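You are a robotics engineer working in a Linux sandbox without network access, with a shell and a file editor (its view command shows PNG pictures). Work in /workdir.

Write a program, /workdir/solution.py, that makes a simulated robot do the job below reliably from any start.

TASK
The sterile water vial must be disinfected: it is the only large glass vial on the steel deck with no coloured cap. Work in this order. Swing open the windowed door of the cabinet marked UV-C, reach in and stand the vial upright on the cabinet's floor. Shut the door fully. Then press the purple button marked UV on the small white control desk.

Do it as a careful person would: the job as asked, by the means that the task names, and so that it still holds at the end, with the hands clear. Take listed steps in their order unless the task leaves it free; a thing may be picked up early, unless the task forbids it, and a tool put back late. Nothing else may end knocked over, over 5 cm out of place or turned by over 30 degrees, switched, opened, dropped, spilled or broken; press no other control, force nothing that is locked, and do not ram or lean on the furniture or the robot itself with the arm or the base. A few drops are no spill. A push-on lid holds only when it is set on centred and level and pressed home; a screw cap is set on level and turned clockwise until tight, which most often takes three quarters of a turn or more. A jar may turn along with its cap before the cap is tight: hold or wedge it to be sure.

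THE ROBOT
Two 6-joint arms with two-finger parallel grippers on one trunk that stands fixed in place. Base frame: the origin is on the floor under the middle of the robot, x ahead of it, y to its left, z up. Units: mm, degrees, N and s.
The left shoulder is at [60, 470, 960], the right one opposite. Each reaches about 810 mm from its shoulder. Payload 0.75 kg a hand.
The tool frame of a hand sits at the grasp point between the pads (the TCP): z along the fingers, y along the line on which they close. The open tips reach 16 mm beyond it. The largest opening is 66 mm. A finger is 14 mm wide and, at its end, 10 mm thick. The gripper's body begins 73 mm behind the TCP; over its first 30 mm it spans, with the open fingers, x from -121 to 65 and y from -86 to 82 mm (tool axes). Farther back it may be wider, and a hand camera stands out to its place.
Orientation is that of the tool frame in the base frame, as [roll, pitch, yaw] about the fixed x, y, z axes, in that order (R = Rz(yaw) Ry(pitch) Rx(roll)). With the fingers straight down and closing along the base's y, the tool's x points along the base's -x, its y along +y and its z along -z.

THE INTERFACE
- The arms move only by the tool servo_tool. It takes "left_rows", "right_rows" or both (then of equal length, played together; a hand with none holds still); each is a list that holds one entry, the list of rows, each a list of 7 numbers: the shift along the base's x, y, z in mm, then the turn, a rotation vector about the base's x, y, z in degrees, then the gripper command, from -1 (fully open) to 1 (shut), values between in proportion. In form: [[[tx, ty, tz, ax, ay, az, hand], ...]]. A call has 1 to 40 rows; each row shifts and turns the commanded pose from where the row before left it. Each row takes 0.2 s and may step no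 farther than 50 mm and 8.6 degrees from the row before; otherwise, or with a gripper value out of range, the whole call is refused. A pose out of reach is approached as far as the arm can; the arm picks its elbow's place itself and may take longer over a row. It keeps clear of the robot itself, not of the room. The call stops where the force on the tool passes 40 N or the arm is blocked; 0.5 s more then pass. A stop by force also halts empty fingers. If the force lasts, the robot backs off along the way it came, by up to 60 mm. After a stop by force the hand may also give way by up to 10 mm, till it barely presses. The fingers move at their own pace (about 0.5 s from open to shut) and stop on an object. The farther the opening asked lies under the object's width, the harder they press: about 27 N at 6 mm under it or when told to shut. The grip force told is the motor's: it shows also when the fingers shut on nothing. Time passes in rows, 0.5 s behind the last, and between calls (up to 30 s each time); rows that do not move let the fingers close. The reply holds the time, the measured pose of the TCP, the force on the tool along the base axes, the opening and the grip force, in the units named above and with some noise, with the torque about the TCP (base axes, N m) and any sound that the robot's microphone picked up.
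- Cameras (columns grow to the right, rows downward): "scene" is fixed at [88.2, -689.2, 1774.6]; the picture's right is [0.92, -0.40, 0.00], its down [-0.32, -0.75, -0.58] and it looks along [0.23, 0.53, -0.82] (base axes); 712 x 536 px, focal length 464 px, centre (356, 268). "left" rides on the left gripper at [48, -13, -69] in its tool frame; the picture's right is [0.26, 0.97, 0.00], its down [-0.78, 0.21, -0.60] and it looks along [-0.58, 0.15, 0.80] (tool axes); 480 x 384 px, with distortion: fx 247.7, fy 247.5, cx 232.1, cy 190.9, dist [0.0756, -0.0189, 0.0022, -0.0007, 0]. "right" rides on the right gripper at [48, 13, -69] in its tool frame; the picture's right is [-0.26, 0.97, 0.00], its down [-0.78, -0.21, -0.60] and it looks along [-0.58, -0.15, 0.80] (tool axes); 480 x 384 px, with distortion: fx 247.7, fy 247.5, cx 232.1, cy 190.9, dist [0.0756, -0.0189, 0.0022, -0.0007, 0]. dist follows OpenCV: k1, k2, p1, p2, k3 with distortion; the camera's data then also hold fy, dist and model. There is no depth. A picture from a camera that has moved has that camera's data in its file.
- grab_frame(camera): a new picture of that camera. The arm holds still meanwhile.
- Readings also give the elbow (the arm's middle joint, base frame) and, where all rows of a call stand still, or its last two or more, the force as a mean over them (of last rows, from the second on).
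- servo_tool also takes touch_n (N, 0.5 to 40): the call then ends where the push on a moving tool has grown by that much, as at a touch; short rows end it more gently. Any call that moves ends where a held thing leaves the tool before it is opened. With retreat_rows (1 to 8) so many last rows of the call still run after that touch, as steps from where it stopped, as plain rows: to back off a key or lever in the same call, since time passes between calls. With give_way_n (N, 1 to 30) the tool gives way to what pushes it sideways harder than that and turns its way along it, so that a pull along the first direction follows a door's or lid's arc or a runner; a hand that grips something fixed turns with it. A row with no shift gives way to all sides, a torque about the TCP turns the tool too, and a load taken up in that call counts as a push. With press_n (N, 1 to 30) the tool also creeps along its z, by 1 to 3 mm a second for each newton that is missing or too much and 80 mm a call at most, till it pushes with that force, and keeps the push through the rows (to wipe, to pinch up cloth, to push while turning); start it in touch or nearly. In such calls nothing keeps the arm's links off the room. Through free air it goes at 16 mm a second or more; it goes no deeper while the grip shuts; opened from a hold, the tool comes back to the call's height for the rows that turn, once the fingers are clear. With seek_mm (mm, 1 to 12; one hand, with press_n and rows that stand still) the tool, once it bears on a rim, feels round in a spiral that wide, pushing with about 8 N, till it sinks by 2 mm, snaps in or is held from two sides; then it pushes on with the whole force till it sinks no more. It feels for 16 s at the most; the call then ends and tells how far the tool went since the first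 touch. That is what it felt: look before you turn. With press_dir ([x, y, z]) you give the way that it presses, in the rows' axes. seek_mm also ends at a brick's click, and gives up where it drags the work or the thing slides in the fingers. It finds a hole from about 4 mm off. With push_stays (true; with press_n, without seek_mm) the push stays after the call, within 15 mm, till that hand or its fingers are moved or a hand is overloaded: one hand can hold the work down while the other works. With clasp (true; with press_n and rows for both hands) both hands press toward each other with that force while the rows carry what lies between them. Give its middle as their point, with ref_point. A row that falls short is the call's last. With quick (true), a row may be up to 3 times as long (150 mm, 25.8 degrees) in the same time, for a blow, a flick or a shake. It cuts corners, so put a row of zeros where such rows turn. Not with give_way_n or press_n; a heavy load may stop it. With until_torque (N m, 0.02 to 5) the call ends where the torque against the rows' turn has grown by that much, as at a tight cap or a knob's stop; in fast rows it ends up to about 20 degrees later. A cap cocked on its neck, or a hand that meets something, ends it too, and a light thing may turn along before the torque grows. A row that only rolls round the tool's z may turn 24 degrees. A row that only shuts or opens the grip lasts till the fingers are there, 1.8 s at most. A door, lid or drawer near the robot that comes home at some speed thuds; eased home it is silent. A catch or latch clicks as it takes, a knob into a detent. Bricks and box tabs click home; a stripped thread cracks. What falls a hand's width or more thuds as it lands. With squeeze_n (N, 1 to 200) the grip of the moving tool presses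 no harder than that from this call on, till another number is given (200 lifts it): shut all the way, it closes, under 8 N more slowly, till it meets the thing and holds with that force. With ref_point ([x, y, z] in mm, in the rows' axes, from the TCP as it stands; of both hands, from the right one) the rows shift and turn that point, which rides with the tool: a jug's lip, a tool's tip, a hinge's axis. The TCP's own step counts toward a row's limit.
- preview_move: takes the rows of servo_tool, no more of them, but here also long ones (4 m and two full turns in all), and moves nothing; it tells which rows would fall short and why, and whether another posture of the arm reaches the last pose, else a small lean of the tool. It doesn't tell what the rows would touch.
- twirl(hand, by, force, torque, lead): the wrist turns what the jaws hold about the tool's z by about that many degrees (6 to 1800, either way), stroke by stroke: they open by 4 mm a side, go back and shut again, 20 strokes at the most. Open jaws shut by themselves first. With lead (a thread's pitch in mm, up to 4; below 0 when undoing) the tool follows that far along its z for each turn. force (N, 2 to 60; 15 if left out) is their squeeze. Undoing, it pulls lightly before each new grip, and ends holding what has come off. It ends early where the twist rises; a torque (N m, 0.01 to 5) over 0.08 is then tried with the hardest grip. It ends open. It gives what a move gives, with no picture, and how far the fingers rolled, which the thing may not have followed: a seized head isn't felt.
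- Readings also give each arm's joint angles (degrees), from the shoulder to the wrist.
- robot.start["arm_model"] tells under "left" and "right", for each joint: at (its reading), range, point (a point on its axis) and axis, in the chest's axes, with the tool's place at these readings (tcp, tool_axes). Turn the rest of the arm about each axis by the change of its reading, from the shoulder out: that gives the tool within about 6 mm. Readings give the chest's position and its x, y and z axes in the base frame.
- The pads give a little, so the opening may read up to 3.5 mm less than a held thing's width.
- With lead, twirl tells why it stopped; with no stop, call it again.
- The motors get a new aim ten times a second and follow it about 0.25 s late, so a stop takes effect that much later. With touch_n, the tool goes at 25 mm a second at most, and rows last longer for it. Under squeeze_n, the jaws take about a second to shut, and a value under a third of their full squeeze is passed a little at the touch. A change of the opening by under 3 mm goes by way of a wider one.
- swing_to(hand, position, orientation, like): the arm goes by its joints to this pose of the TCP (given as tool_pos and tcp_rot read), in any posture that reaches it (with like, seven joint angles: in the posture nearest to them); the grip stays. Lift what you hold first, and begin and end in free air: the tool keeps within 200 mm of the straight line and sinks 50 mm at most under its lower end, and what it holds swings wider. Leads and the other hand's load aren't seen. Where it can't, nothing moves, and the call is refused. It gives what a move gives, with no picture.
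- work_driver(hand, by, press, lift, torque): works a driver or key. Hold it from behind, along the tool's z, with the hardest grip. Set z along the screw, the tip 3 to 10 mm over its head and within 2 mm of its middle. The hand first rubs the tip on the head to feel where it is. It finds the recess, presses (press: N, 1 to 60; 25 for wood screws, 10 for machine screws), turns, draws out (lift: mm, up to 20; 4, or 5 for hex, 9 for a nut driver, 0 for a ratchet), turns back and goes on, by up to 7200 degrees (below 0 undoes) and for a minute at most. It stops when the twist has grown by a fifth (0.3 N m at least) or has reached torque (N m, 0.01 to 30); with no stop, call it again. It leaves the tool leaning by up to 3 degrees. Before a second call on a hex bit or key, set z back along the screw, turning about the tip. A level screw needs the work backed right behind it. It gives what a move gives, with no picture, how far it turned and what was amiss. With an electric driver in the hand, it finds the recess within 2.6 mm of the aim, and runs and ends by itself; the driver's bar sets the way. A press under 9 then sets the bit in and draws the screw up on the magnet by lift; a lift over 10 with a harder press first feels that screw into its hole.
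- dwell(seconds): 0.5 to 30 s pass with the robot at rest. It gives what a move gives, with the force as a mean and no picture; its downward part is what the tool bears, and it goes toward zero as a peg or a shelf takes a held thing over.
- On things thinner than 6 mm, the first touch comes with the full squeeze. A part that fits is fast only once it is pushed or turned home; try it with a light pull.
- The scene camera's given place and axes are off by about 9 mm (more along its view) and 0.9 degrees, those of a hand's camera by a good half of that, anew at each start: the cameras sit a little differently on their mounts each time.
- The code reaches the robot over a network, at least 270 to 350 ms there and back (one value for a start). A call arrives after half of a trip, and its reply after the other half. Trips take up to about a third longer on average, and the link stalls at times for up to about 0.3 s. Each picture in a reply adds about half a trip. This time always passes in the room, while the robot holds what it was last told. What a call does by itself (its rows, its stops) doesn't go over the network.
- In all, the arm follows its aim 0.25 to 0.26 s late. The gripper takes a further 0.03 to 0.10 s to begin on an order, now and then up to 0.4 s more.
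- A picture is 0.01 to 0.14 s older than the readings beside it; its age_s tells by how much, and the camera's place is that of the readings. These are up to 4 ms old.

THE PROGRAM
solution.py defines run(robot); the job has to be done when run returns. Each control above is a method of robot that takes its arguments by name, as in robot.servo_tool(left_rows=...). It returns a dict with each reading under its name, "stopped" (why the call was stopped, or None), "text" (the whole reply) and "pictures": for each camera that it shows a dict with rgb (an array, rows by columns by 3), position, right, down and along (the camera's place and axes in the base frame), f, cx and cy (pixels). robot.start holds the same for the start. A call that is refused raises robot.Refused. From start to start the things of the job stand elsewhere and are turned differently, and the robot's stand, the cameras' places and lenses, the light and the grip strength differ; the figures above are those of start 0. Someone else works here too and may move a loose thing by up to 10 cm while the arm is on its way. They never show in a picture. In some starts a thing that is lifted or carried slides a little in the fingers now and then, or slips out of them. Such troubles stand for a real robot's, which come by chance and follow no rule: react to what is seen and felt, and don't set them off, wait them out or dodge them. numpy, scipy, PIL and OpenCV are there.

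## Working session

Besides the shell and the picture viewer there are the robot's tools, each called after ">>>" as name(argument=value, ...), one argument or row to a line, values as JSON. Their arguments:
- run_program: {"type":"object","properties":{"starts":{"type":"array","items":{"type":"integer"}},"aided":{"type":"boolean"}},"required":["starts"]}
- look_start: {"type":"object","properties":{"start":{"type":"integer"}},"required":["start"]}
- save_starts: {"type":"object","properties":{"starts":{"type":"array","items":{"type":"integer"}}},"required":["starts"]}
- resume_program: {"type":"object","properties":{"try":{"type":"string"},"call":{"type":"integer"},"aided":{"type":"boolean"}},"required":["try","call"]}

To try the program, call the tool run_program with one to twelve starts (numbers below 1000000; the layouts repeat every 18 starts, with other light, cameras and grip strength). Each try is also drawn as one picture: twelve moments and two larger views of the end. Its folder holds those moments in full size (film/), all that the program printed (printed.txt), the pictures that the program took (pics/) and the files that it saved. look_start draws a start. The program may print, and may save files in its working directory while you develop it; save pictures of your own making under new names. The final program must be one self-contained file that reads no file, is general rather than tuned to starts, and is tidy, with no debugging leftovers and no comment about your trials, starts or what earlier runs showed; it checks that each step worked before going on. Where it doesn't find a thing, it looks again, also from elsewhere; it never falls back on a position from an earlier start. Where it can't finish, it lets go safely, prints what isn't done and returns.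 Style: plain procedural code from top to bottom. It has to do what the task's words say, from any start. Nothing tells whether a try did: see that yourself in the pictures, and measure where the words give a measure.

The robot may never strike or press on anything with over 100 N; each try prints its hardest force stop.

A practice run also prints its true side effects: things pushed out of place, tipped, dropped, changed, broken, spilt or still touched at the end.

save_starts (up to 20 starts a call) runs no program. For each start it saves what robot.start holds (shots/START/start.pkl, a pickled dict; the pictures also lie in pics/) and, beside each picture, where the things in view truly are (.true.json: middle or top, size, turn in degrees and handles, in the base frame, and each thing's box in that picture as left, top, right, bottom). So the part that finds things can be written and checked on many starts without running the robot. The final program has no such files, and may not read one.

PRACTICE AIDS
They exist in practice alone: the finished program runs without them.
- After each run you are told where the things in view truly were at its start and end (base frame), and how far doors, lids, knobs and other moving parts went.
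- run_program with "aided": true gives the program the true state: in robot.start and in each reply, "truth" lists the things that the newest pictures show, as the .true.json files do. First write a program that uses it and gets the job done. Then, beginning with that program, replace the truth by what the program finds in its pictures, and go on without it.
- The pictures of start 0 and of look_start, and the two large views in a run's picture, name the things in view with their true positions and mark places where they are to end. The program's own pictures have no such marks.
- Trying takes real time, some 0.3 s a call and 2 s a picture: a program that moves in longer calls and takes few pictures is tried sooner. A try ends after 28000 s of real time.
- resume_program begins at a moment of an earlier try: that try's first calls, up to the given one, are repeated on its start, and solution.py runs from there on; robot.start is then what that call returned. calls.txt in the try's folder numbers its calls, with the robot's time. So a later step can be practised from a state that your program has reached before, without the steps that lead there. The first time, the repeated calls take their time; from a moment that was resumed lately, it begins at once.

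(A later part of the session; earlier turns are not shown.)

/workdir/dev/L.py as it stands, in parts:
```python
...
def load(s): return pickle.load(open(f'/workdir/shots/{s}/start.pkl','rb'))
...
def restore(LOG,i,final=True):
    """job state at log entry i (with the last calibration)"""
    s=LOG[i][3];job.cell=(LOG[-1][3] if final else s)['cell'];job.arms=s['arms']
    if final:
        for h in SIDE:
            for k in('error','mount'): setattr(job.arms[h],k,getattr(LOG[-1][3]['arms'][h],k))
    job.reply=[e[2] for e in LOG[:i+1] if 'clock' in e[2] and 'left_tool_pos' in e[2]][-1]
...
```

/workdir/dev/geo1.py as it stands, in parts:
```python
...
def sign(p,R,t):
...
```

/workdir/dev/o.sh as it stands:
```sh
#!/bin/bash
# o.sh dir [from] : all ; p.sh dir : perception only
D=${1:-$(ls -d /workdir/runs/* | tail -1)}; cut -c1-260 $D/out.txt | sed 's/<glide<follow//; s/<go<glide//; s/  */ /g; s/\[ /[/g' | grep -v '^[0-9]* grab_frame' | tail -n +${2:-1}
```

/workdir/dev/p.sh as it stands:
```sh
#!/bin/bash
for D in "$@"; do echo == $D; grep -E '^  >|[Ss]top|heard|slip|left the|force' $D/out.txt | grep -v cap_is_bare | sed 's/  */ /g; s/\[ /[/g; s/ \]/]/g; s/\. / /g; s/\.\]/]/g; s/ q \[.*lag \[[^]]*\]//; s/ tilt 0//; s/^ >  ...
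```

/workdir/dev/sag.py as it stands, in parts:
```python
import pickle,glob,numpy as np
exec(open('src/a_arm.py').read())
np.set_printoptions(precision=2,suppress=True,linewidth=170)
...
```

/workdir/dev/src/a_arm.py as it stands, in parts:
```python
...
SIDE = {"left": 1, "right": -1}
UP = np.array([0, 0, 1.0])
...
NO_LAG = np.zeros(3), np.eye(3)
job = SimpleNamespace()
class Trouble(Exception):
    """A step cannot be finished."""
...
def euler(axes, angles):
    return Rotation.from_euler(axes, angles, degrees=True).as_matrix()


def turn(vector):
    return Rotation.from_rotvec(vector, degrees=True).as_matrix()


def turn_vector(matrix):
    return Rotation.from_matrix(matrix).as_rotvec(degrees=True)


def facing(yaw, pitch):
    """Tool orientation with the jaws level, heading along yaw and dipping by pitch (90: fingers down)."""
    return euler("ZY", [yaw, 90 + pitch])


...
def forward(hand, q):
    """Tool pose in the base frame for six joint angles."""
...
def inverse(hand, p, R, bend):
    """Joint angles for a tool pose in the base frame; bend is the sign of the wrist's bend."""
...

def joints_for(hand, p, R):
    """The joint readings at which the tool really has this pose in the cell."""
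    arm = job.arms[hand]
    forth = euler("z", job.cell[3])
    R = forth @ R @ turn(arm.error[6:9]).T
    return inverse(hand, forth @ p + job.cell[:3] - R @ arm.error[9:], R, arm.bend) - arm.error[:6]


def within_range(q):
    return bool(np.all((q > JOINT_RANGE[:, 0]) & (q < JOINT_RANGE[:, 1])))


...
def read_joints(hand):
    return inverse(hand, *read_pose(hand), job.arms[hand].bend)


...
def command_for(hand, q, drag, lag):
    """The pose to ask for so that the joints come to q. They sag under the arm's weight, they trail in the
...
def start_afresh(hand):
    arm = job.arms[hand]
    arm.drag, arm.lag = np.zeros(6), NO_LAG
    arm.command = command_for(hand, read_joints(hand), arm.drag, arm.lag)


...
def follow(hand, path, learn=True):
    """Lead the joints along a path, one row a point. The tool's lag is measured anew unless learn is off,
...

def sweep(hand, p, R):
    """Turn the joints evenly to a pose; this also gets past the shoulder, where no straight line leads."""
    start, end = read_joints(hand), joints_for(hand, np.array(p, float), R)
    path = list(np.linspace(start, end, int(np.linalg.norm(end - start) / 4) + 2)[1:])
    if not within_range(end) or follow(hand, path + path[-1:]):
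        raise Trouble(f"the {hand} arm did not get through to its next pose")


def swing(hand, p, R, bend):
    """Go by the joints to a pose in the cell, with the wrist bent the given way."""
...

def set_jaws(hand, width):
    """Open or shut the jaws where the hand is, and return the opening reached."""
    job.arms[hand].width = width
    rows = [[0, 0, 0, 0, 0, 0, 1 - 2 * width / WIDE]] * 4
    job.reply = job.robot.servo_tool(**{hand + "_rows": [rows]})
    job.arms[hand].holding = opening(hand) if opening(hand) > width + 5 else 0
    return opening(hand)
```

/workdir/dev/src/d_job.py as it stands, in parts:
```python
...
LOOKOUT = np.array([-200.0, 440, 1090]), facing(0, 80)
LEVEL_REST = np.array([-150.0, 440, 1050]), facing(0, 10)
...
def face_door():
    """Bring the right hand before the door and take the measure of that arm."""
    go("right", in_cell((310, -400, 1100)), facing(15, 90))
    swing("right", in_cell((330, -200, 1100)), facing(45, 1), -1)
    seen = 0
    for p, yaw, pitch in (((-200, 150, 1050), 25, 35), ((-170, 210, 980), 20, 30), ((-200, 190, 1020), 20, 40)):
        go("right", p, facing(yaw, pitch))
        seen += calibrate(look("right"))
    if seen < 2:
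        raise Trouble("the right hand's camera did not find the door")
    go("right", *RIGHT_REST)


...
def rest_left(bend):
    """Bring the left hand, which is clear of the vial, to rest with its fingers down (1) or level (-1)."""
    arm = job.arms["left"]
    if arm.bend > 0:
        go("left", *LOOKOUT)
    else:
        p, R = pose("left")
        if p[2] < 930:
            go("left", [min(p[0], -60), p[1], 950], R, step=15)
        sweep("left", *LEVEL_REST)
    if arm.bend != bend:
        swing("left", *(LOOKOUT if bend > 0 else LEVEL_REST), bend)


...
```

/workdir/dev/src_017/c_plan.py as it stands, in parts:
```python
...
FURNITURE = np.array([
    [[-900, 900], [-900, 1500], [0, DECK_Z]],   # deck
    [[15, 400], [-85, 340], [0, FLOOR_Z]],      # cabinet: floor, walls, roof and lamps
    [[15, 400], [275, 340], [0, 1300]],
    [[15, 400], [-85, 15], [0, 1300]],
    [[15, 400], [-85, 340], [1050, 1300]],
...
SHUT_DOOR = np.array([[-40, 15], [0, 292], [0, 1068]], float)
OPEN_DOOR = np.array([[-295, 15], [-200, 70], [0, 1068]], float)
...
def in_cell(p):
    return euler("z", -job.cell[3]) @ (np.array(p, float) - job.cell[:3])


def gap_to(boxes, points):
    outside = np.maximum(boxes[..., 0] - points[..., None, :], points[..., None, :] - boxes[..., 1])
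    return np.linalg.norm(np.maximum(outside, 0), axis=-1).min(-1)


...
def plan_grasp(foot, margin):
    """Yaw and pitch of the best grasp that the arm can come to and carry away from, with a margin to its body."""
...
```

```bash
cd /workdir; dev/o.sh runs/023_start120001 45 | cut -c1-220; dev/p.sh runs/023_* | cut -c1-900
```

```text
41 85 stand_vial_inside<take_vial<go l [-170.6 402. 1008.6] [-9.5 20.3 0.4] F [2 0 6] w 66.0 0.0 q [77 6 120 93 -61 -59] lag [0 1 -1] 
42 preview_move stand_vial_inside<take_vial<close_in every row is in reach
 > plan_grasp -40 20
43 90 stand_vial_inside<take_vial<close_in l [-209.8 472.2 942.1] [-40. 34.9 -0. ] F [4 -14 -4] w 66.0 0.1 q [62 -13 148 66 -20 -52] lag [1 -1 1] 
 > vial_near [-134.4 411. 782.6] 0.49 TRUE [-134. 409. 780.] tilt 0
45 94 stand_vial_inside<take_vial<close_in l [-194.4 463.6 869.5] [-40.1 20.5 0.3] F [0 5 9] w 66.0 0.1 q [62 16 153 22 -59 -4] lag [1 0 -1] 
46 95 stand_vial_inside<take_vial<close_in l [-195. 461.5 871.8] [-39.9 19.8 -0.2] F [-1 5 -6] w 66.0 0.0 q [63 16 153 23 -60 -4] lag [0 -1 1] 
 > vial_near [-136.3 413.1 782.2] 0.48 TRUE [-134. 409. 780.] tilt 0
48 98 stand_vial_inside<take_vial<close_in l [-165.6 436.6 854.4] [-40.4 19.9 -0.1] F [-8 7 8] w 66.0 0.1 q [59 22 145 18 -59 -3] lag [0 0 1] 
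 > vial_near [-134.6 411.8 779.2] 0.45 TRUE [-134. 409. 780.] tilt 0
50 101 stand_vial_inside<take_vial<close_in l [-139. 415.3 838.2] [-40.1 20.1 0.2] F [-8 7 8] w 66.0 0.1 q [57 28 138 17 -57 -4] lag [0 1 0] 
 > vial_near [-133.6 410.8 778.6] 0.43 TRUE [-134. 409. 780.] tilt 0
52 103 stand_vial_inside<take_vial<set_jaws l [-138.3 414.5 838.4] [-40. 20. 0.2] F [-6 8 7] w 47.2 33.2 q [57 28 138 17 -57 -4] lag [0 0 0] 
53 105 stand_vial_inside<take_vial<go l [-139.1 417.1 848.2] [-39.5 20.9 0.5] F [5 -7 -16] w 47.2 33.0 q [57 25 138 18 -54 -6] lag [0 0 0] 
 > vial_in_hand [7.5 58.9 17.6] 0.46 TRUE [-135. 410. 789.] tilt 1
55 109 stand_vial_inside<carry_in<go l [-70.4 252.2 858.2] [-18.2 19.4 -0.6] F [-5 15 5] w 47.6 32.9 q [68 47 85 76 -48 -49] lag [1 -2 6] 
56 111 stand_vial_inside<carry_in<go l [-49.8 226. 883.7] [-17.9 19.9 -0.4] F [-9 19 4] w 47.6 33.1 q [67 49 74 85 -46 -62] lag [1 1 0] 
 > vial_in_hand [4.8 79. 18. ] 0.43 TRUE [-47. 223. 806.] tilt 1
58 114 stand_vial_inside<carry_in<go l [-100. 257.4 873.6] [-17.8 20.7 0.8] F [7 -17 -12] w 47.6 32.9 q [71 42 90 80 -50 -52] lag [1 0 0] 
59 116 stand_vial_inside<carry_in<set_down l [-99.3 257.3 875.2] [-18.2 19.4 -0.4] F [0 -5 2] w 47.6 33.4 q [71 42 90 78 -50 -49] lag [1 -2 10] 
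60 117 stand_vial_inside<carry_in<set_down l [-100.1 256.9 869.4] [-18. 20. -0.4] F [-5 16 4] w 47.6 33.1 q [71 43 90 79 -50 -49] lag [0 -2 2] 
61 118 stand_vial_inside<carry_in<set_down l [-100.1 256.5 863.8] [-18.3 19.9 -0.1] F [2 0 4] w 47.6 33.1 q [71 44 90 78 -50 -49] lag [0 -1 1] 
62 120 stand_vial_inside<carry_in<set_down l [-100.6 257.2 858.1] [-18.2 20.2 0.3] F [-3 10 4] w 47.6 33.6 q [71 44 90 78 -50 -49] lag [0 -1 1] 
63 121 stand_vial_inside<carry_in<set_down l [-99.3 255.5 857.8] [-18.1 19.5 0.2] F [-4 15 6] w 47.6 33.1 q [71 45 89 77 -51 -48] lag [0 -1 1] 
64 123 stand_vial_inside<carry_in<set_down l [-99.9 254.2 857.7] [-18.7 19.2 0.2] F [0 -4 7] w 47.6 33.0 q [71 45 89 76 -50 -48] lag [0 -1 1] 
65 124 stand_vial_inside<carry_in<set_down l [-99.5 254.4 857.7] [-18.6 19.1 0.1] F [0 0 10] w 47.6 33.2 q [71 45 89 76 -50 -47] lag [0 -1 1] 
66 126 stand_vial_inside<carry_in<set_down l [-99.2 255. 857.6] [-18.5 19.6 0.4] F [2 -6 -1] w 47.6 33.1 q [71 45 89 77 -50 -48] lag [0 -1 1] 
67 128 stand_vial_inside<carry_in<set_down l [-99.2 255.1 857.6] [-18.6 19.7 0.4] F [1 -2 -2] w 65.8 0.0 q [71 45 89 77 -50 -48] lag [0 -1 1] 
68 131 stand_vial_inside<take_vial<find_vial l [-99.7 252.6 948.1] [-19.1 19.6 0.5] F [0 0 -9] w 65.8 0.0 q [71 34 89 86 -48 -63] lag [0 -1 1] 
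69 134 stand_vial_inside<take_vial<find_vial l [-149.5 442.4 1052.5] [0.4 10. -0.1] F [6 -14 -4] w 65.8 0.1 q [75 4 121 89 -73 -56] lag [1 2 3] 
70 136 let_go<set_jaws l [-149.4 446.3 1054.7] [1.4 9.3 0.1] F [6 -11 -4] w 65.8 0.1 q [75 4 121 89 -73 -56] lag [0 -1 0] 
71 139 let_go<leave_handle<set_jaws r [-269.8 9.8 939.5] [101.6 9.9 0.4] F [0 0 -2] w 43.8 0.1 q [1 8 150 -106 -84 24] lag [0 0 0] 
72 141 let_go<leave_handle<go r [-256. -55.6 951.9] [100.2 10.7 -0.2] F [-2 2 -10] w 43.8 0.0 q [-16 6 146 -120 -92 26] lag [0 0 0] 
73 143 let_go<leave_handle<set_jaws r [-255.8 -55.7 952. ] [100.3 10.7 -0.3] F [-1 0 -1] w 65.6 0.0 q [-16 6 146 -120 -92 26] lag [1 1 0] 
74 145 let_go<set_jaws r [-255.8 -55.7 952. ] [100.2 10.7 -0.3] F [0 0 -1] w 65.6 0.1 q [-16 6 146 -120 -92 26] lag [1 1 0] 
== runs/023_start120001
mount l [-2.5 1.1 -2.2] 1.0 3;mount r [1.4 -1.6 0.7] 0.97 3;on_deck [-134 409.6] 0.6=[-134 409];on_deck [-133.6 409.2] 0.66=[-134 409];on_deck [-134 410] 0.63=[-134 409];on_deck [-133.2 409.2] 0.66=[-134 409];plan_grasp -40 20;near [-134.4 411 782.6] 0.49=[-134 409];near [-136.3 413.1 782.2] 0.48=[-134 409];near [-134.6 411.8 779.2] 0.45=[-134 409];near [-133.6 410.8 778.6] 0.43=[-134 409];in_hand [7.5 58.9 17.6] 0.46=[-135 410 789] tilt 1;in_hand [4.8 79 18] 0.43=[-47 223 806] tilt 1;
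== runs/023_start120002
mount l [2.2 -2.9 2] 0.99 3;mount r [-5.1 -0.8 1.1] 1.0 3;on_deck [-224.4 389.2] 0.62=[-224 388];on_deck [-222.8 388.8] 0.64=[-224 388];on_deck [-224 388.4] 0.63=[-224 388];on_deck [-222.8 389.6] 0.64=[-224 388];plan_grasp -70 20;near [-221.6 391.4 784.2] 0.5=[-224 388];near [-219.8 390.3 783] 0.51=[-224 388];near [-221.8 392.6] 0.43=[-224 388];near [-221.2 391.1 779] 0.47=[-224 388];in_hand [6.9 56.5 17.6] 0.44=[-229 388 792] tilt 1;in_hand [6.6 56.2 17.6] 0.56=[-45 216 826];in_hand [3 59.2 17.6] 0.57=[31 202 822];near [61.5 199.3 813.6] 0.5=[56 197 810];near [83.1 189 813.2] 0.53=[79 190 810];click;see_door_angle -0.0;window_glow 0.98;click;window_glow 2.27;
== runs/023_start120003
mount l [1.7 -2.6 7.5] 1.0 1;mount r [5.3 -2.5 -3.1] 0.97 1;on_deck [-216.4 404.8] 0.65=[-217 404];on_deck [-216.4 404] 0.62=[-217 404];on_deck [-216.4 404.8] 0.66=[-217 404];on_deck [-216.8 404] 0.63=[-217 404];plan_grasp -70 20;near [-216.8 407 783.4] 0.5=[-217 404];near [-219.1 410.2 781.4] 0.54=[-217 404];near [-218.3 407 779.4] 0.46=[-217 404];near [-218.1 406.5 777.6] 0.45=[-217 404];in_hand [7.2 58 18.4] 0.46=[-222 404 794];in_hand [6 58.9 19.6] 0.52=[-45 214 827] tilt 1;in_hand [5.4 58.9 18.8] 0.53=[39 204 825] tilt 1;near [60.9 200.6 807.6] 0.45=[63 198 810];near [84.5 193.6 808.2] 0.45=[88 191 810];click;see_door_angle -0.0;window_glow 1.07;click;window_glow 2.49;
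== runs/023_start120004
mount l [-4 4.8 -5.8] 1.0 1;mount r [-2.5 -5.7 4.5] 0.99 1;on_deck [-111.6 589.6] 0.46=[-112 589];on_deck [-112 592] 0.58=[-112 589];on_deck [-110.8 590.4] 0.47=[-112 589];on_deck [-111.6 592] 0.59=[-112 589];plan_grasp 0 20;near [-115.5 587.5 782.6] 0.45=[-112 589];near [-112.8 586 774.8] 0.42=[-112 589];near [-114.9 586.3 775.2] 0.3=[-112 589];near [-115.8 586.6 779.2] 0.36=[-112 589];in_hand [1.5 56.5 19.6] 0.31=[-113 590 793] tilt 1;in_hand [5.7 56.2 14.4] 0.5=[-43 221 827] tilt 4;in_hand [3 58 13.2] 0.52=[27 202 824] tilt 4;near [49.7 196.6 807] 0.45=[51 194 810];near [79.4 185.5 807.4] 0.48=[82 182 810];click;see_door_angle -0.8;window_glow 1.26;click;window_glow 2.72;
== runs/023_start120005
mount l [1.1 -3.2 -2.3] 1.0 3;mount r [-1.8 -6.3 1.7] 0.99 3;on_deck [-113.6 618.4] 0.53=[-113 617];on_deck [-112.4 617.6] 0.66=[-113 617];on_deck [-112.8 618.4] 0.51=[-113 617];on_deck [-111.6 618] 0.65=[-113 617];plan_grasp 10 20;near [-107.4 618 779.2] 0.47=[-113 617];near [-108.5 616.3 780.8] 0.49=[-113 617];near [-102.3 622.1 782.2] 0.33=[-113 617];near [-110.9 618.1 779.6] 0.38=[-113 617];in_hand [-0.9 59.2 19.2] 0.4=[-114 622 792] tilt 1;in_hand [-1.2 59.2 18.8] 0.5=[-51 219 827];in_hand [-2.1 60.1 18.8] 0.51=[25 205 823];near [54.7 196.9 810.6] 0.53=[50 198 810];near [79.5 189.5 809.2] 0.52=[82 188 810];click;see_door_angle -0.0;window_glow 0.95;click;window_glow 2.29;
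== runs/023_start120006
mount l [3.2 -2.2 5.8] 0.91 1;mount r [-2 -4.6 -2.8] 0.99 3;on_deck [-48.4 578.8] 0.49=[-48 577];on_deck [-48 578] 0.55=[-48 577];on_deck [-48.4 578.4] 0.49=[-48 577];on_deck [-48 577.6] 0.54=[-48 577];plan_grasp 10 20;near [-52.2 576.4 782.2] 0.47=[-48 577];near [-49.2 576.3 778.6] 0.43=[-48 577];near [-51.5 576.4 775.4] 0.36=[-48 577];near [-48.1 577.8 778.2] 0.38=[-48 577];in_hand [6 58 18.8] 0.47=[-49 579 795];in_hand [5.4 58.6 18] 0.55=[-42 184 825];in_hand [5.7 58 17.6] 0.51=[64 166 824];near [89.3 163.8 808.4] 0.49=[89 162 810];click;see_door_angle -0.2;window_glow 1.64;click;window_glow 3.42;
== runs/023_start120007
mount l [4.2 1 6.5] 1.0 3;mount r [-3.5 -4.6 -1.5] 1.0 3;on_deck [-215.6 437.6] 0.75=[-217 438];on_deck [-216.4 439.2] 0.65=[-217 438];on_deck [-216.4 438.4] 0.77=[-217 438];on_deck [-215.6 438.8] 0.64=[-217 438];plan_grasp -95 20;near [-213.5 433.1 782.6] 0.45=[-217 438];near [-212.2 435.7 784.2] 0.5=[-217 438];near [-211.9 431.7 784.6] 0.47=[-217 438];near [-212.5 438.6 780.2] 0.48=[-217 438];in_hand [2.1 58 18.4] 0.49=[-218 437 795];in_hand [4.8 56.2 19.2] 0.57=[-47 184 827];in_hand [3.9 57.7 18.4] 0.54=[59 169 822];near [81.2 164.3 808.6] 0.5=[86 164 810];click;see_door_angle -0.0;window_glow 1.6;click;window_glow 3.57;
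== runs/023_start120008
mount l [1.7 -1.7 7] 0.91 1;mount r [0.7 2.6 -0.4] 0.97 1;on_deck [-104.8 486.4] 0.61=[-105 486];on_deck [-105.2 486.8] 0.66=[-105 486];on_deck [-104.8 486.4] 0.6=[-105 486];on_deck [-106 486.8] 0.66=[-105 486];plan_grasp 0 20;near [-103 485 779.2] 0.44=[-105 486];near [-99.7 486.8] 0.44=[-105 486];near [-108.3 485 775] 0.47=[-105 486];near [-108.2 485 774.6] 0.54=[-105 486];in_hand [3 63.7 17.6] 0.47=[-105 490 790] tilt 1;in_hand [6 61.3 18] 0.55=[-45 220 830] tilt 1;in_hand [7.2 60.4 17.6] 0.56=[31 203 829] tilt 1;near [50.1 198.6 813] 0.47=[56 197 810];near [93.2 186.6 809.2] 0.54=[90 187 810];click;see_door_angle -0.0;window_glow 0.94;click;window_glow 2.2;
== runs/023_start120009
mount l [1.1 -4 -6.9] 1.0 3;mount r [-6.2 0.8 2.9] 0.97 3;on_deck [-117.2 595.2] 0.51=[-118 595];on_deck [-118 594.8] 0.72=[-118 595];on_deck [-117.2 595.2] 0.49=[-118 595];on_deck [-118 595.2] 0.71=[-118 595];plan_grasp 30 20;near [-118 595.8 780.8] 0.48=[-118 595];near [-106.2 600.8 780.6] 0.35=[-118 595];near [-111 599.6 781.6] 0.41=[-118 595];near [-114.2 597.5 781] 0.41=[-118 595];in_hand [0.9 55.9 18] 0.46=[-120 595 794] tilt 1;in_hand [1.8 59.8 16] 0.56=[-47 185 823] tilt 1;in_hand [1.8 59.8 16.8] 0.53=[58 168 825] tilt 2;near [81.5 164.4 808.2] 0.47=[82 164 810];click;see_door_angle -0.2;window_glow 1.09;click;window_glow 2.14;
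== runs/023_start120010
mount l [2 -2.3 6.5] 0.99 3;mount r [0.3 2.3 -10.1] 0.96 5;on_deck [-48.8 526] 0.51=[-48 526];on_deck [-47.2 526.4] 0.5=[-48 526];on_deck [-48.4 525.6] 0.51=[-48 526];on_deck [-47.2 526] 0.49=[-48 526];plan_grasp 0 20;near [-48.7 526.6 781.4] 0.45=[-48 526];near [-51.9 525.4 780.4] 0.44=[-48 526];near [-39.6 527.5 782.8] 0.36=[-48 526];near [-45.2 527.5 780.8] 0.35=[-48 526];in_hand [2.7 60.7 18] 0.35=[-51 528 792] tilt 1;in_hand [3.3 59.8 17.2] 0.53=[-45 225 826] tilt 1;in_hand [4.2 59.8 18.4] 0.52=[19 202 822] tilt 1;near [44.1 194.8 809.8] 0.51=[44 194 810];near [68.7 185.3 810] 0.51=[70 184 810];click;see_door_angle -0.0;window_glow 1.25;click;window_glow 2.64;
== runs/023_start120011
mount l [-1.3 -1.5 5.1] 0.99 1;mount r [-4.3 0.4 1.6] 0.97 1;on_deck [-157.2 616] 0.54=[-157 616];on_deck [-154 615.6] 0.62=[-157 616];on_deck [-157.6 616] 0.53=[-157 616];on_deck [-154.8 615.6] 0.65=[-157 616];plan_grasp 45 20;near [-156.6 616.8 782.8] 0.5=[-157 616];near [-152.5 623.9 783.6] 0.44=[-157 616];near [-156.3 617.1 781.8] 0.43=[-157 616];near [-153.7 622.4 784.2] 0.37=[-157 616];in_hand [4.5 56.5 19.2] 0.43=[-158 618 795];in_hand [4.5 56.5 20] 0.49=[-46 185 827] tilt 1;in_hand [3.6 56.8 18.8] 0.5=[58 168 826] tilt 1;near [79.9 164 807.8] 0.43=[85 163 810];click;see_door_angle -0.0;window_glow 0.95;click;window_glow 2.07;
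== runs/023_start120012
mount l [5.7 -2.9 -0.3] 1.0 3;mount r [-5.7 2.5 -2.6] 1.0 5;on_deck [-88.4 536.4] 0.55=[-87 537];on_deck [-86.8 537.6] 0.55=[-87 537];on_deck [-88 536.8] 0.56=[-87 537];on_deck [-86.8 536.8] 0.55=[-87 537];plan_grasp 15 20;near [-91.6 536.8 783] 0.36=[-87 537];near [-80.7 537.6 781.8] 0.4=[-87 537];near [-89 537.1 780.8] 0.39=[-87 537];near [-87.6 537.1 781.8] 0.43=[-87 537];in_hand [1.8 56.8 18.4] 0.45=[-88 538 793] tilt 1;in_hand [1.8 56.2 18] 0.56=[-45 186 825] tilt 1;in_hand [2.1 55.3 17.6] 0.57=[60 169 824];near [78.3 165.6 815.2] 0.47=[85 164 810];click;see_door_angle -0.0;window_glow 1.14;click, click;window_glow 2.25;
```

View /workdir/runs/023_start120001/film.png

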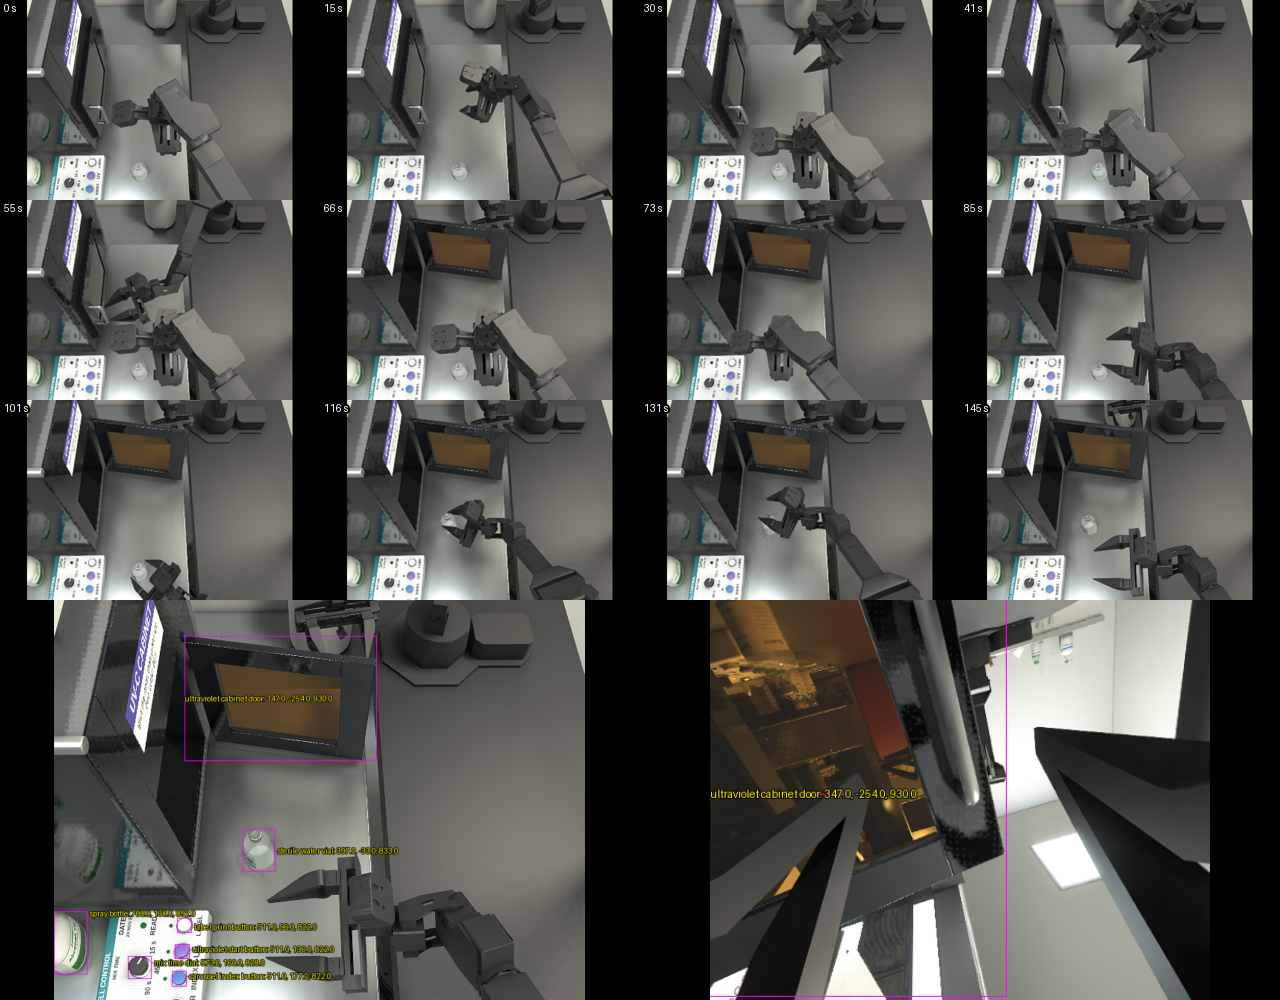

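```bash
cd /workdir/dev; cat > s1.py <<'E'
from L import *
import glob
for d in sorted(glob.glob('../runs/023*')):
    LOG=pickle.load(open(d+'/log.pkl','rb'))
    out=[]
    for i,e in enumerate(LOG):
        if e[0]=='swing_to':
            h=e[1]['hand']
            prev=[x[2] for x in LOG[:i] if h+'_joint angles' in x[2]][-1]
            q0=np.delete(prev[h+'_joint angles'],2);q1=np.delete(e[2][h+'_joint angles'],2)
            P=np.array([forward(h,q)[0] for q in np.linspace(q0,q1,40)])
            a,b=P[0],P[-1];t=np.clip((P-a)@(b-a)/((b-a)@(b-a)),0,1)
            dev=np.linalg.norm(P-(a+t[:,None]*(b-a)),axis=1).max();sink=min(a[2],b[2])-P[:,2].min()
            out.append(f"{h[0]} {q0.round().astype(int)}->{q1.round().astype(int)} dev {dev:.0f} sink {sink:.0f} dt {e[2]['clock']-prev['clock']:.1f}")
    print(d[-6:],LOG[-1][3]['cell'][:2]);[print('   ',o) for o in out]
E
python s1.py | head -48
```

```text
120001 [ 496.4 -283.5]
    r [ 15 -18 102   0  97   1]->[ 45 -25 146   0 -29   0] dev 76 sink 43 dt 3.5
    l [ 59   3  82 -10  90  59]->[ 75   4 120  88 -72 -55] dev 203 sink 0 dt 4.2
120002 [ 544.2 -232.3]
    r [ 15 -18 102   0  97   1]->[ 45 -25 146   0 -29   0] dev 76 sink 43 dt 3.5
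    l [ 49   0  85 -11  86  44]->[ 64   0 126  79 -64 -57] dev 184 sink 0 dt 3.9
    l [ 64   0 128  78 -64 -56]->[ 49   0  86 -10  85  44] dev 181 sink 0 dt 4.0
120003 [ 537.1 -228.9]
    r [ 15 -18 102   0  97   0]->[ 45 -25 146   0 -29   0] dev 77 sink 44 dt 3.6
    l [47 -1 86 -6 84 47]->[ 64  -2 128  84 -66 -54] dev 172 sink 0 dt 4.0
    l [ 64  -3 128  84 -66 -54]->[48 -2 87 -6 84 47] dev 170 sink 0 dt 4.0
120004 [ 490.9 -280.9]
    r [ 15 -18 102   0  97   0]->[ 44 -25 146  -2 -28   2] dev 77 sink 43 dt 3.5
    l [56  1 84 -2 88 50]->[ 73   1 122  95 -71 -63] dev 184 sink 0 dt 4.2
    l [ 73   2 122  94 -72 -63]->[56  2 84 -2 88 50] dev 184 sink 0 dt 4.2
120005 [ 540.  -232.1]
    r [ 15 -18 102   0  97   0]->[ 44 -25 146  -2 -29   1] dev 78 sink 43 dt 3.5
    l [46  0 85 -4 87 48]->[ 62   0 127  84 -63 -52] dev 174 sink 0 dt 4.0
    l [ 62  -1 128  84 -64 -52]->[46 -1 86 -4 86 48] dev 173 sink 0 dt 4.0
120006 [ 492.3 -186.6]
    r [ 15 -18 101   0  97   1]->[ 45 -25 146   1 -29  -1] dev 76 sink 44 dt 3.5
    l [ 48 -12  98  -8  88  48]->[ 68 -12 138  83 -65 -52] dev 188 sink 0 dt 4.1
    l [ 67 -12 139  83 -64 -52]->[ 48 -12  99  -8  87  48] dev 186 sink 0 dt 4.1
120007 [ 497.6 -128.6]
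    r [ 15 -19 102   0  97   0]->[ 44 -25 145  -1 -29   1] dev 77 sink 43 dt 3.5
    l [ 40 -19 106  -7  86  38]->[ 63 -21 148  82 -63 -55] dev 179 sink 0 dt 3.9
    l [ 63 -21 148  82 -64 -56]->[ 40 -20 106  -7  86  38] dev 177 sink 0 dt 4.0
120008 [ 542.  -227.6]
    r [ 16 -18 102   0  97  -1]->[ 44 -25 146  -4 -29   4] dev 80 sink 44 dt 3.6
    l [43 -1 85  3 88 42]->[ 59  -2 128  90 -60 -57] dev 164 sink 0 dt 4.0
    l [ 59  -3 128  90 -60 -57]->[43 -2 86  2 87 42] dev 161 sink 0 dt 3.9
120009 [ 493.1 -139.1]
    r [ 16 -19 101   0  98   1]->[ 45 -25 146   0 -29   0] dev 76 sink 43 dt 3.6
    l [ 37 -19 105  -5  87  36]->[ 60 -21 148  80 -58 -55] dev 172 sink 0 dt 3.9
    l [ 60 -22 148  80 -58 -55]->[ 38 -19 105  -5  87  36] dev 171 sink 0 dt 3.9
120010 [ 490.3 -287.1]
    r [ 16 -18 101   0  97   0]->[ 45 -25 146   0 -29   0] dev 76 sink 43 dt 3.5
    l [57  3 82 -8 90 58]->[ 74   3 121  90 -71 -56] dev 200 sink 0 dt 4.2
    l [ 74   4 121  90 -72 -56]->[58  3 83 -8 89 58] dev 199 sink 0 dt 4.2
120011 [ 492.4 -181.4]
    r [ 16 -18 102   0  97   1]->[ 45 -25 146   0 -29   0] dev 75 sink 43 dt 3.6
    l [ 49 -13 100 -10  85  50]->[ 70 -12 139  83 -70 -52] dev 192 sink 0 dt 4.2
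    l [ 70 -12 140  83 -70 -52]->[ 50 -13 100 -10  85  49] dev 187 sink 0 dt 4.0
120012 [ 496.7 -131.5]
    r [ 15 -19 102   0  97   1]->[ 46 -25 146   2 -29  -2] dev 73 sink 42 dt 3.5
    l [ 42 -19 104 -10  86  40]->[ 63 -20 147  77 -62 -54] dev 175 sink 0 dt 3.8
    l [ 64 -20 147  78 -63 -55]->[ 42 -19 105 -10  86  39] dev 176 sink 0 dt 3.8
```

```bash
cd /workdir/dev; cp -r src src_023; python - <<'E'
import re
p='src/a_arm.py';s=open(p).read()
s=s.replace('''def joints_for(hand, p, R):
    """The joint readings at which the tool really has this pose in the cell."""
    arm = job.arms[hand]
    forth = euler("z", job.cell[3])
    R = forth @ R @ turn(arm.error[6:9]).T
    return inverse(hand, forth @ p + job.cell[:3] - R @ arm.error[9:], R, arm.bend) - arm.error[:6]
''','''def joints_for(hand, p, R, bend=None):
    """The joint readings at which the tool really has this pose in the cell."""
    arm = job.arms[hand]
    forth = euler("z", job.cell[3])
    R = forth @ R @ turn(arm.error[6:9]).T
    return inverse(hand, forth @ p + job.cell[:3] - R @ arm.error[9:], R, bend or arm.bend) - arm.error[:6]
''')
a=s.index('def sweep(');b=s.index('def set_jaws(')
s=s[:a]+'''def even_steps(start, end):
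    return list(np.linspace(start, end, int(np.linalg.norm(end - start) / 4) + 2)[1:])


def sweep(hand, p, R):
    """Turn the joints evenly to a pose; this also gets past the shoulder, where no straight line leads."""
    path = even_steps(read_joints(hand), joints_for(hand, p, R))
    if not within_range(path[-1]) or follow(hand, path + path[-1:]):
        raise Trouble(f"the {hand} arm did not get through to its next pose")


def flip_wrist(hand, p, R):
    """Turn the joints evenly to a pose at which the wrist is bent the other way. Rows cannot lead the wrist
    through its straight position, so the last part of the way is a swing."""
    arm = job.arms[hand]
    goal = joints_for(hand, p, R, -arm.bend)
    if follow(hand, [q for q in even_steps(read_joints(hand), goal) if q[4] * arm.bend > 30]):
        raise Trouble(f"the {hand} arm was stopped while it turned its wrist")
    p, R = command_for(hand, goal, 0, NO_LAG)
    angles = Rotation.from_matrix(R).as_euler("xyz", degrees=True)
    job.reply = job.robot.swing_to(hand=hand, position=p.tolist(), orientation=angles.tolist(),
                                   like=np.insert(goal, 2, 0).tolist())
    arm.bend = 1 if job.reply[hand + "_joint angles"][5] > 0 else -1
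    arm.command, arm.drag, arm.lag = (p, R), np.zeros(6), NO_LAG
    if job.reply["stopped"] or arm.bend * goal[4] < 0:
        start_afresh(hand)
        raise Trouble(f"the {hand} arm did not reach its posture")


'''+s[b:]
open(p,'w').write(s)
p='src/d_job.py';s=open(p).read()
s=s.replace('swing("right", in_cell((330, -200, 1100)), facing(45, 1), -1)','flip_wrist("right", in_cell((330, -200, 1100)), facing(45, 1))')
s=s.replace('swing("left", *(LOOKOUT if bend > 0 else LEVEL_REST), bend)','flip_wrist("left", *(LOOKOUT if bend > 0 else LEVEL_REST))')
open(p,'w').write(s)
E
cat > s2.py <<'E'
from L import *
for d in sorted(glob.glob('../runs/023*'))[:4]:
    LOG=pickle.load(open(d+'/log.pkl','rb'))
    for i,e in enumerate(LOG):
        if e[0]=='swing_to':
            h=e[1]['hand']
            prev=[x[2] for x in LOG[:i] if h+'_joint angles' in x[2]][-1]
            q0=np.delete(prev[h+'_joint angles'],2);q1=np.delete(e[2][h+'_joint angles'],2)
            path=[q for q in even_steps(q0,q1) if q[4]*np.sign(q0[4])>30]
            P=np.array([forward(h,q)[0] for q in np.linspace(path[-1],q1,40)])
            a,b=P[0],P[-1];t=np.clip((P-a)@(b-a)/((b-a)@(b-a)),0,1)
            dev=np.linalg.norm(P-(a+t[:,None]*(b-a)),axis=1).max();sink=min(a[2],b[2])-P[:,2].min()
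            W=[forward(h,q) for q in [q0]+path]
            print(h,len(path),path[-1],round(dev),round(sink),'row max',max(np.linalg.norm(x[0]-y[0]) for x,y in zip(W,W[1:])).round(),max(np.linalg.norm(turn_vector(x[1]@y[1].T)) for x,y in zip(W,W[1:])).round(1))
E
python s2.py; grep -n -B2 -A8 'in_hand' ../runs/022_start90004/out.txt | head -30 | cut -c1-230
```

```text
right 18 [ 30.6 -21.9 124.1   0.4  32.4   0.2] 20 0 row max 11.0 2.7
left 21 [65.   3.1 96.  26.3 30.2 16.9] 57 0 row max 12.0 3.7
right 18 [ 30.5 -21.7 124.2   0.2  32.1   0.1] 20 0 row max 11.0 2.7
left 19 [ 54.4   0.5 100.3  22.2  30.9   7.1] 44 0 row max 12.0 3.5
left 11 [ 61.1  -0.4 118.9  59.1 -32.7 -35.1] 80 17 row max 12.0 3.5
right 18 [ 30.3 -21.6 124.2  -0.1  32.1   0.2] 20 0 row max 11.0 2.7
left 18 [ 53.1  -1.4 100.7  25.2  32.5  12.4] 47 0 row max 12.0 3.5
left 12 [ 60.1  -2.4 118.6  63.2 -31.4 -30.9] 83 12 row max 13.0 3.6
right 18 [ 30.3 -21.7 124.1  -0.9  32.4   0.9] 20 0 row max 11.0 2.7
left 20 [61.8  1.1 97.7 32.6 31.1 10. ] 59 0 row max 12.0 3.6
left 14 [ 68.8   1.7 112.9  70.4 -32.1 -34.5] 96 10 row max 13.0 3.8
81-60 111 stand_vial_inside<take_vial<go l [-52.9 528.2 850.7] [-0.1 20.  -0.2] F [  4  -7 -11] w 49.2 0.0 q [ 50  28 132  58 -58 -18] lag [0 0 2] 
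82-61 grab_frame stand_vial_inside<carry_in<check_grip {'camera': 'left'}
83:  > vial_in_hand [ 6.  72.4 18.4] 0.35 TRUE [-48. 527. 780.] tilt 0
84-62 114 stand_vial_inside<carry_in<set_down l [-52.9 529.6 860.7] [ 0.3 19.9  0.3] F [  6  -7 -14] w 47.4 32.7 q [ 50  26 132  59 -58 -20] lag [ 1 -3  4] 
85-63 115 stand_vial_inside<carry_in<set_down l [-52.9 527.6 856.9] [-0.1 20.  -0.2] F [-5  7  6] w 47.4 32.6 q [ 50  26 132  59 -58 -19] lag [ 1 -4  4] 
86-64 116 stand_vial_inside<carry_in<set_down l [-51.8 526.  854.4] [-0.1 20.1 -0.2] F [-6  6  7] w 47.4 32.7 q [ 50  27 132  59 -58 -19] lag [ 1 -4  4] 
87-65 118 stand_vial_inside<carry_in<set_down l [-52.1 527.  851. ] [-0.1 19.9 -0.3] F [ 3 -3  6] w 47.4 32.7 q [ 50  28 132  58 -59 -18] lag [ 1 -4  4] 
88-66 119 stand_vial_inside<carry_in<set_down l [-51.7 526.8 850.9] [-0.3 19.2 -0.2] F [ 1 -1 10] w 47.4 32.9 q [ 50  28 132  58 -60 -17] lag [ 1 -4  4] 
89-67 121 stand_vial_inside<carry_in<set_down l [-50.7 526.1 850.7] [-0.2 18.7 -0.2] F [-6  7 14] w 47.4 32.7 q [ 50  29 132  57 -60 -17] lag [ 1 -4  4] 
90-68 122 stand_vial_inside<carry_in<set_down l [-52.5 527.3 851.2] [-0.3 19.7 -0.2] F [  5  -7 -12] w 47.4 33.0 q [ 50  28 132  58 -59 -18] lag [ 1 -4  4] 
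91-69 125 stand_vial_inside<carry_in<set_down l [-52.4 527.2 851.3] [-0.3 19.7 -0.2] F [-1  2  2] w 65.7 0.1 q [ 50  28 132  58 -59 -18] lag [ 1 -4  4] 
--
134-103 184 stand_vial_inside<take_vial<go l [-58.2 529.7 852.9] [ 0.6 20.4 -0.1] F [  6  -6 -14] w 47.1 32.9 q [ 51  27 133  60 -58 -18] lag [ 0 -2  2] 
135-104 grab_frame stand_vial_inside<carry_in<check_grip {'camera': 'left'}
136:  > vial_in_hand [ 7.2 63.1 19.2] 0.4 TRUE [-50. 529. 793.] tilt 0
137-105 190 stand_vial_inside<carry_in<go l [-69.3 252.8 861.3] [-18.1  19.5  -0.2] F [-5 10  3] w 47.1 33.5 q [ 68  46  86  78 -48 -50] lag [ 1 -3  4] 
138-106 192 stand_vial_inside<carry_in<go l [-51.  225.8 888.5] [-18.1  19.8  -0.2] F [-8 16  4] w 47.1 33.0 q [ 67  48  75  86 -46 -62] lag [1 0 1] 
139-107 grab_frame stand_vial_inside<carry_in<check_grip {'camera': 'left'}
140:  > vial_in_hand [ 9.3 60.7 18.8] 0.53 TRUE [-43. 222. 830.] tilt 0
141-108 195 stand_vial_inside<carry_in<go l [-49.2 223.7 887.9] [-17.9  20.3  -0.2] F [-9 17  3] w 47.1 32.9 q [ 67  48  74  87 -46 -63] lag [ 1 -1  1] 
142-109 197 stand_vial_inside<carry_in<go l [ 16.9 203.6 886.7] [-18.2  20.   -0. ] F [-12  21   4] w 46.9 32.4 q [ 61  58  54  95 -41 -78] lag [1 1 1] 
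143-110 grab_frame stand_vial_inside<carry_in<check_grip {'camera': 'left'}
144:  > vial_in_hand [ 9.9 57.7 17.6] 0.53 TRUE [ 26. 200. 830.] tilt 1
145-111 200 stand_vial_inside<carry_in<set_down l [ 39.7 196.7 882.3] [-18.1  19.9  -0. ] F [-14  23   4] w 46.9 32.1 q [ 60  64  44 100 -40 -86] lag [ 0  1 -1] 
146-112 202 stand_vial_inside<carry_in<set_down l [ 39.6 196.9 875.7] [-18.1  20.1  -0.1] F [-12  21   6] w 46.9 31.7 q [ 60  64  44 100 -40 -85] lag [ 0  0 -1] 
147-113 203 stand_vial_inside<carry_in<set_down l [ 40.2 196.9 872.7] [-18.   19.9   0.2] F [-11  17   5] w 46.9 32.7 q [ 60  65  43  99 -40 -85] lag [ 0  0 -1] 
148-114 204 stand_vial_inside<carry_in<set_down l [ 41.  197.6 868.6] [-17.6  19.9   0.3] F [-12  24   5] w 46.9 32.4 q [ 60  66  43  99 -40 -84] lag [ 0  0 -1] 
149-115 206 stand_vial_inside<carry_in<set_down l [ 40.8 197.  866.4] [-17.8  19.6  -0.1] F [-12  20   6] w 46.9 32.4 q [ 60  66  43  98 -40 -83] lag [ 0  0 -1] 
150-116 207 stand_vial_inside<carry_in<set_down l [ 41.1 195.9 865.9] [-17.9  19.4   0.1] F [-10  17   6] w 46.9 32.1 q [ 60  66  42  98 -40 -83] lag [ 0  0 -1] 
151-117 209 stand_vial_inside<carry_in<set_down l [ 41.3 195.4 865.5] [-18.   19.2  -0. ] F [-11  18   9] w 46.9 32.8 q [ 60  66  42  98 -40 -83] lag [ 0  0 -1] 
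```

```bash
cd /workdir/dev; cat > s3.py <<'E'
from L import *
import sys
LOG=pickle.load(open('../runs/023_start120001/log.pkl','rb'))
restore(LOG,41)
for h in SIDE: job.arms[h].error=np.zeros(12)
job.arms['left'].bend=-1
in_reach_=lambda h,p:True
import builtins
globals()['in_reach']=in_reach_
import L
L.in_reach=in_reach_
hinge=eval(sys.argv[1]);job.cell=np.array([*hinge,0,0.]);job.door_open=bool(int(sys.argv[2]))
q=joints_for('left',*LEVEL_REST);p,R=forward('left',joints_for('left',np.array([-170,400,1010.]),facing(-10,20)))
job.reply={'left_tool_pos':p,'left_tcp_rot':Rotation.from_matrix(R).as_euler('xyz',degrees=True)}
xs=[-265,-245,-225,-200,-160,-120,-80,-50,-25]
print(hinge,'   ',*[f'{x:7d}' for x in xs])
for y in (720,680,640,600,540,480,420,380,340,300,260,220):
    row=[]
    for x in xs:
        f=np.array([x,y,780.])
        if gap_to(np.array([*FURNITURE[1:],OPEN_DOOR if job.door_open else SHUT_DOOR]),f+10*UP)<25: row.append('      #');continue
        try: a,b=plan_grasp(f,8);row.append(f'{a:4d}/{b}')
        except Trouble: row.append('      -')
    print(f'{y:14d}',*row,flush=True)
E
(time python s3.py '(494,-135)' 1 > /tmp/a.txt) 2>&1 | grep real & python s3.py '(544,-235)' 1 > /tmp/b.txt; wait; cat /tmp/a.txt /tmp/b.txt
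```

```text
real	0m5.937s
(494, -135)        -265    -245    -225    -200    -160    -120     -80     -50     -25
           720  120/20  110/20   95/20   80/20   60/20  -25/20   -5/20    0/20    0/20
           680  120/20  110/20   95/20   80/20   50/20  -25/20  -15/20  -10/20   -5/20
           640  110/20  110/20   95/20   80/20   45/20  -25/20  -20/20  -15/20  -10/20
           600 -115/25 -100/20   95/20  -80/20   45/20   30/20   25/20  -25/20  -20/20
           540 -120/20 -110/20 -100/20  -80/20  -50/20   20/20   15/20   10/20       #
           480 -120/20 -110/20 -100/20  -80/20  -60/20   10/20    5/20    0/20       #
           420 -120/20 -110/20 -100/20  -80/20  -65/20   10/20    0/20    0/20       #
           380 -120/20 -110/20 -100/20  -80/20  -65/20   10/20    0/20    0/20       #
           340 -110/20 -110/20 -100/20  -80/20  -65/20   10/20    0/20    0/20       #
           300 -120/20 -110/20 -100/20  -80/20  -65/20   10/20    0/20    0/20    0/20
           260 -120/20 -110/20 -100/20  -80/20  -50/20   10/20    0/20    0/20    0/20
           220 -120/20 -110/20 -100/20  -80/20  -50/20   10/20    0/20    0/20    0/20
(544, -235)        -265    -245    -225    -200    -160    -120     -80     -50     -25
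           720   90/20   75/20   55/20   40/20  -30/20  -25/20  -15/20    0/20    0/20
           680  -90/20  -75/20  -60/20  -45/20   25/20   20/20   15/20    0/20    0/20
           640  -90/20  -75/20  -60/20  -50/20   20/20   15/20    5/20    0/20    0/20
           600  -90/20  -75/20  -60/20  -55/20   10/20    5/20    0/20    0/20  -20/20
           540  -90/20  -75/20  -65/20  -60/20    0/20    0/20    0/20    0/20       #
           480  -90/20  -75/20  -70/20  -65/20    0/20    0/20    0/20    0/20       #
           420  -90/20  -75/20  -70/20  -65/20    0/20    0/20    0/20    0/20       #
           380  -90/20  -75/20  -65/20  -45/20    0/20    0/20    0/20    0/20       #
           340  -90/20  -75/20  -60/20  -45/20    0/20    0/20    0/20    0/20       #
           300  -90/20  -75/20  -60/20  -45/20    0/20    0/20    0/20    0/20    0/20
           260  -90/20  -75/20  -60/20  -45/20    0/20    0/20    0/20    0/20    0/20
           220  -90/20  -75/20  -60/20  -45/20    0/20    0/20    0/20    0/20    0/20
```

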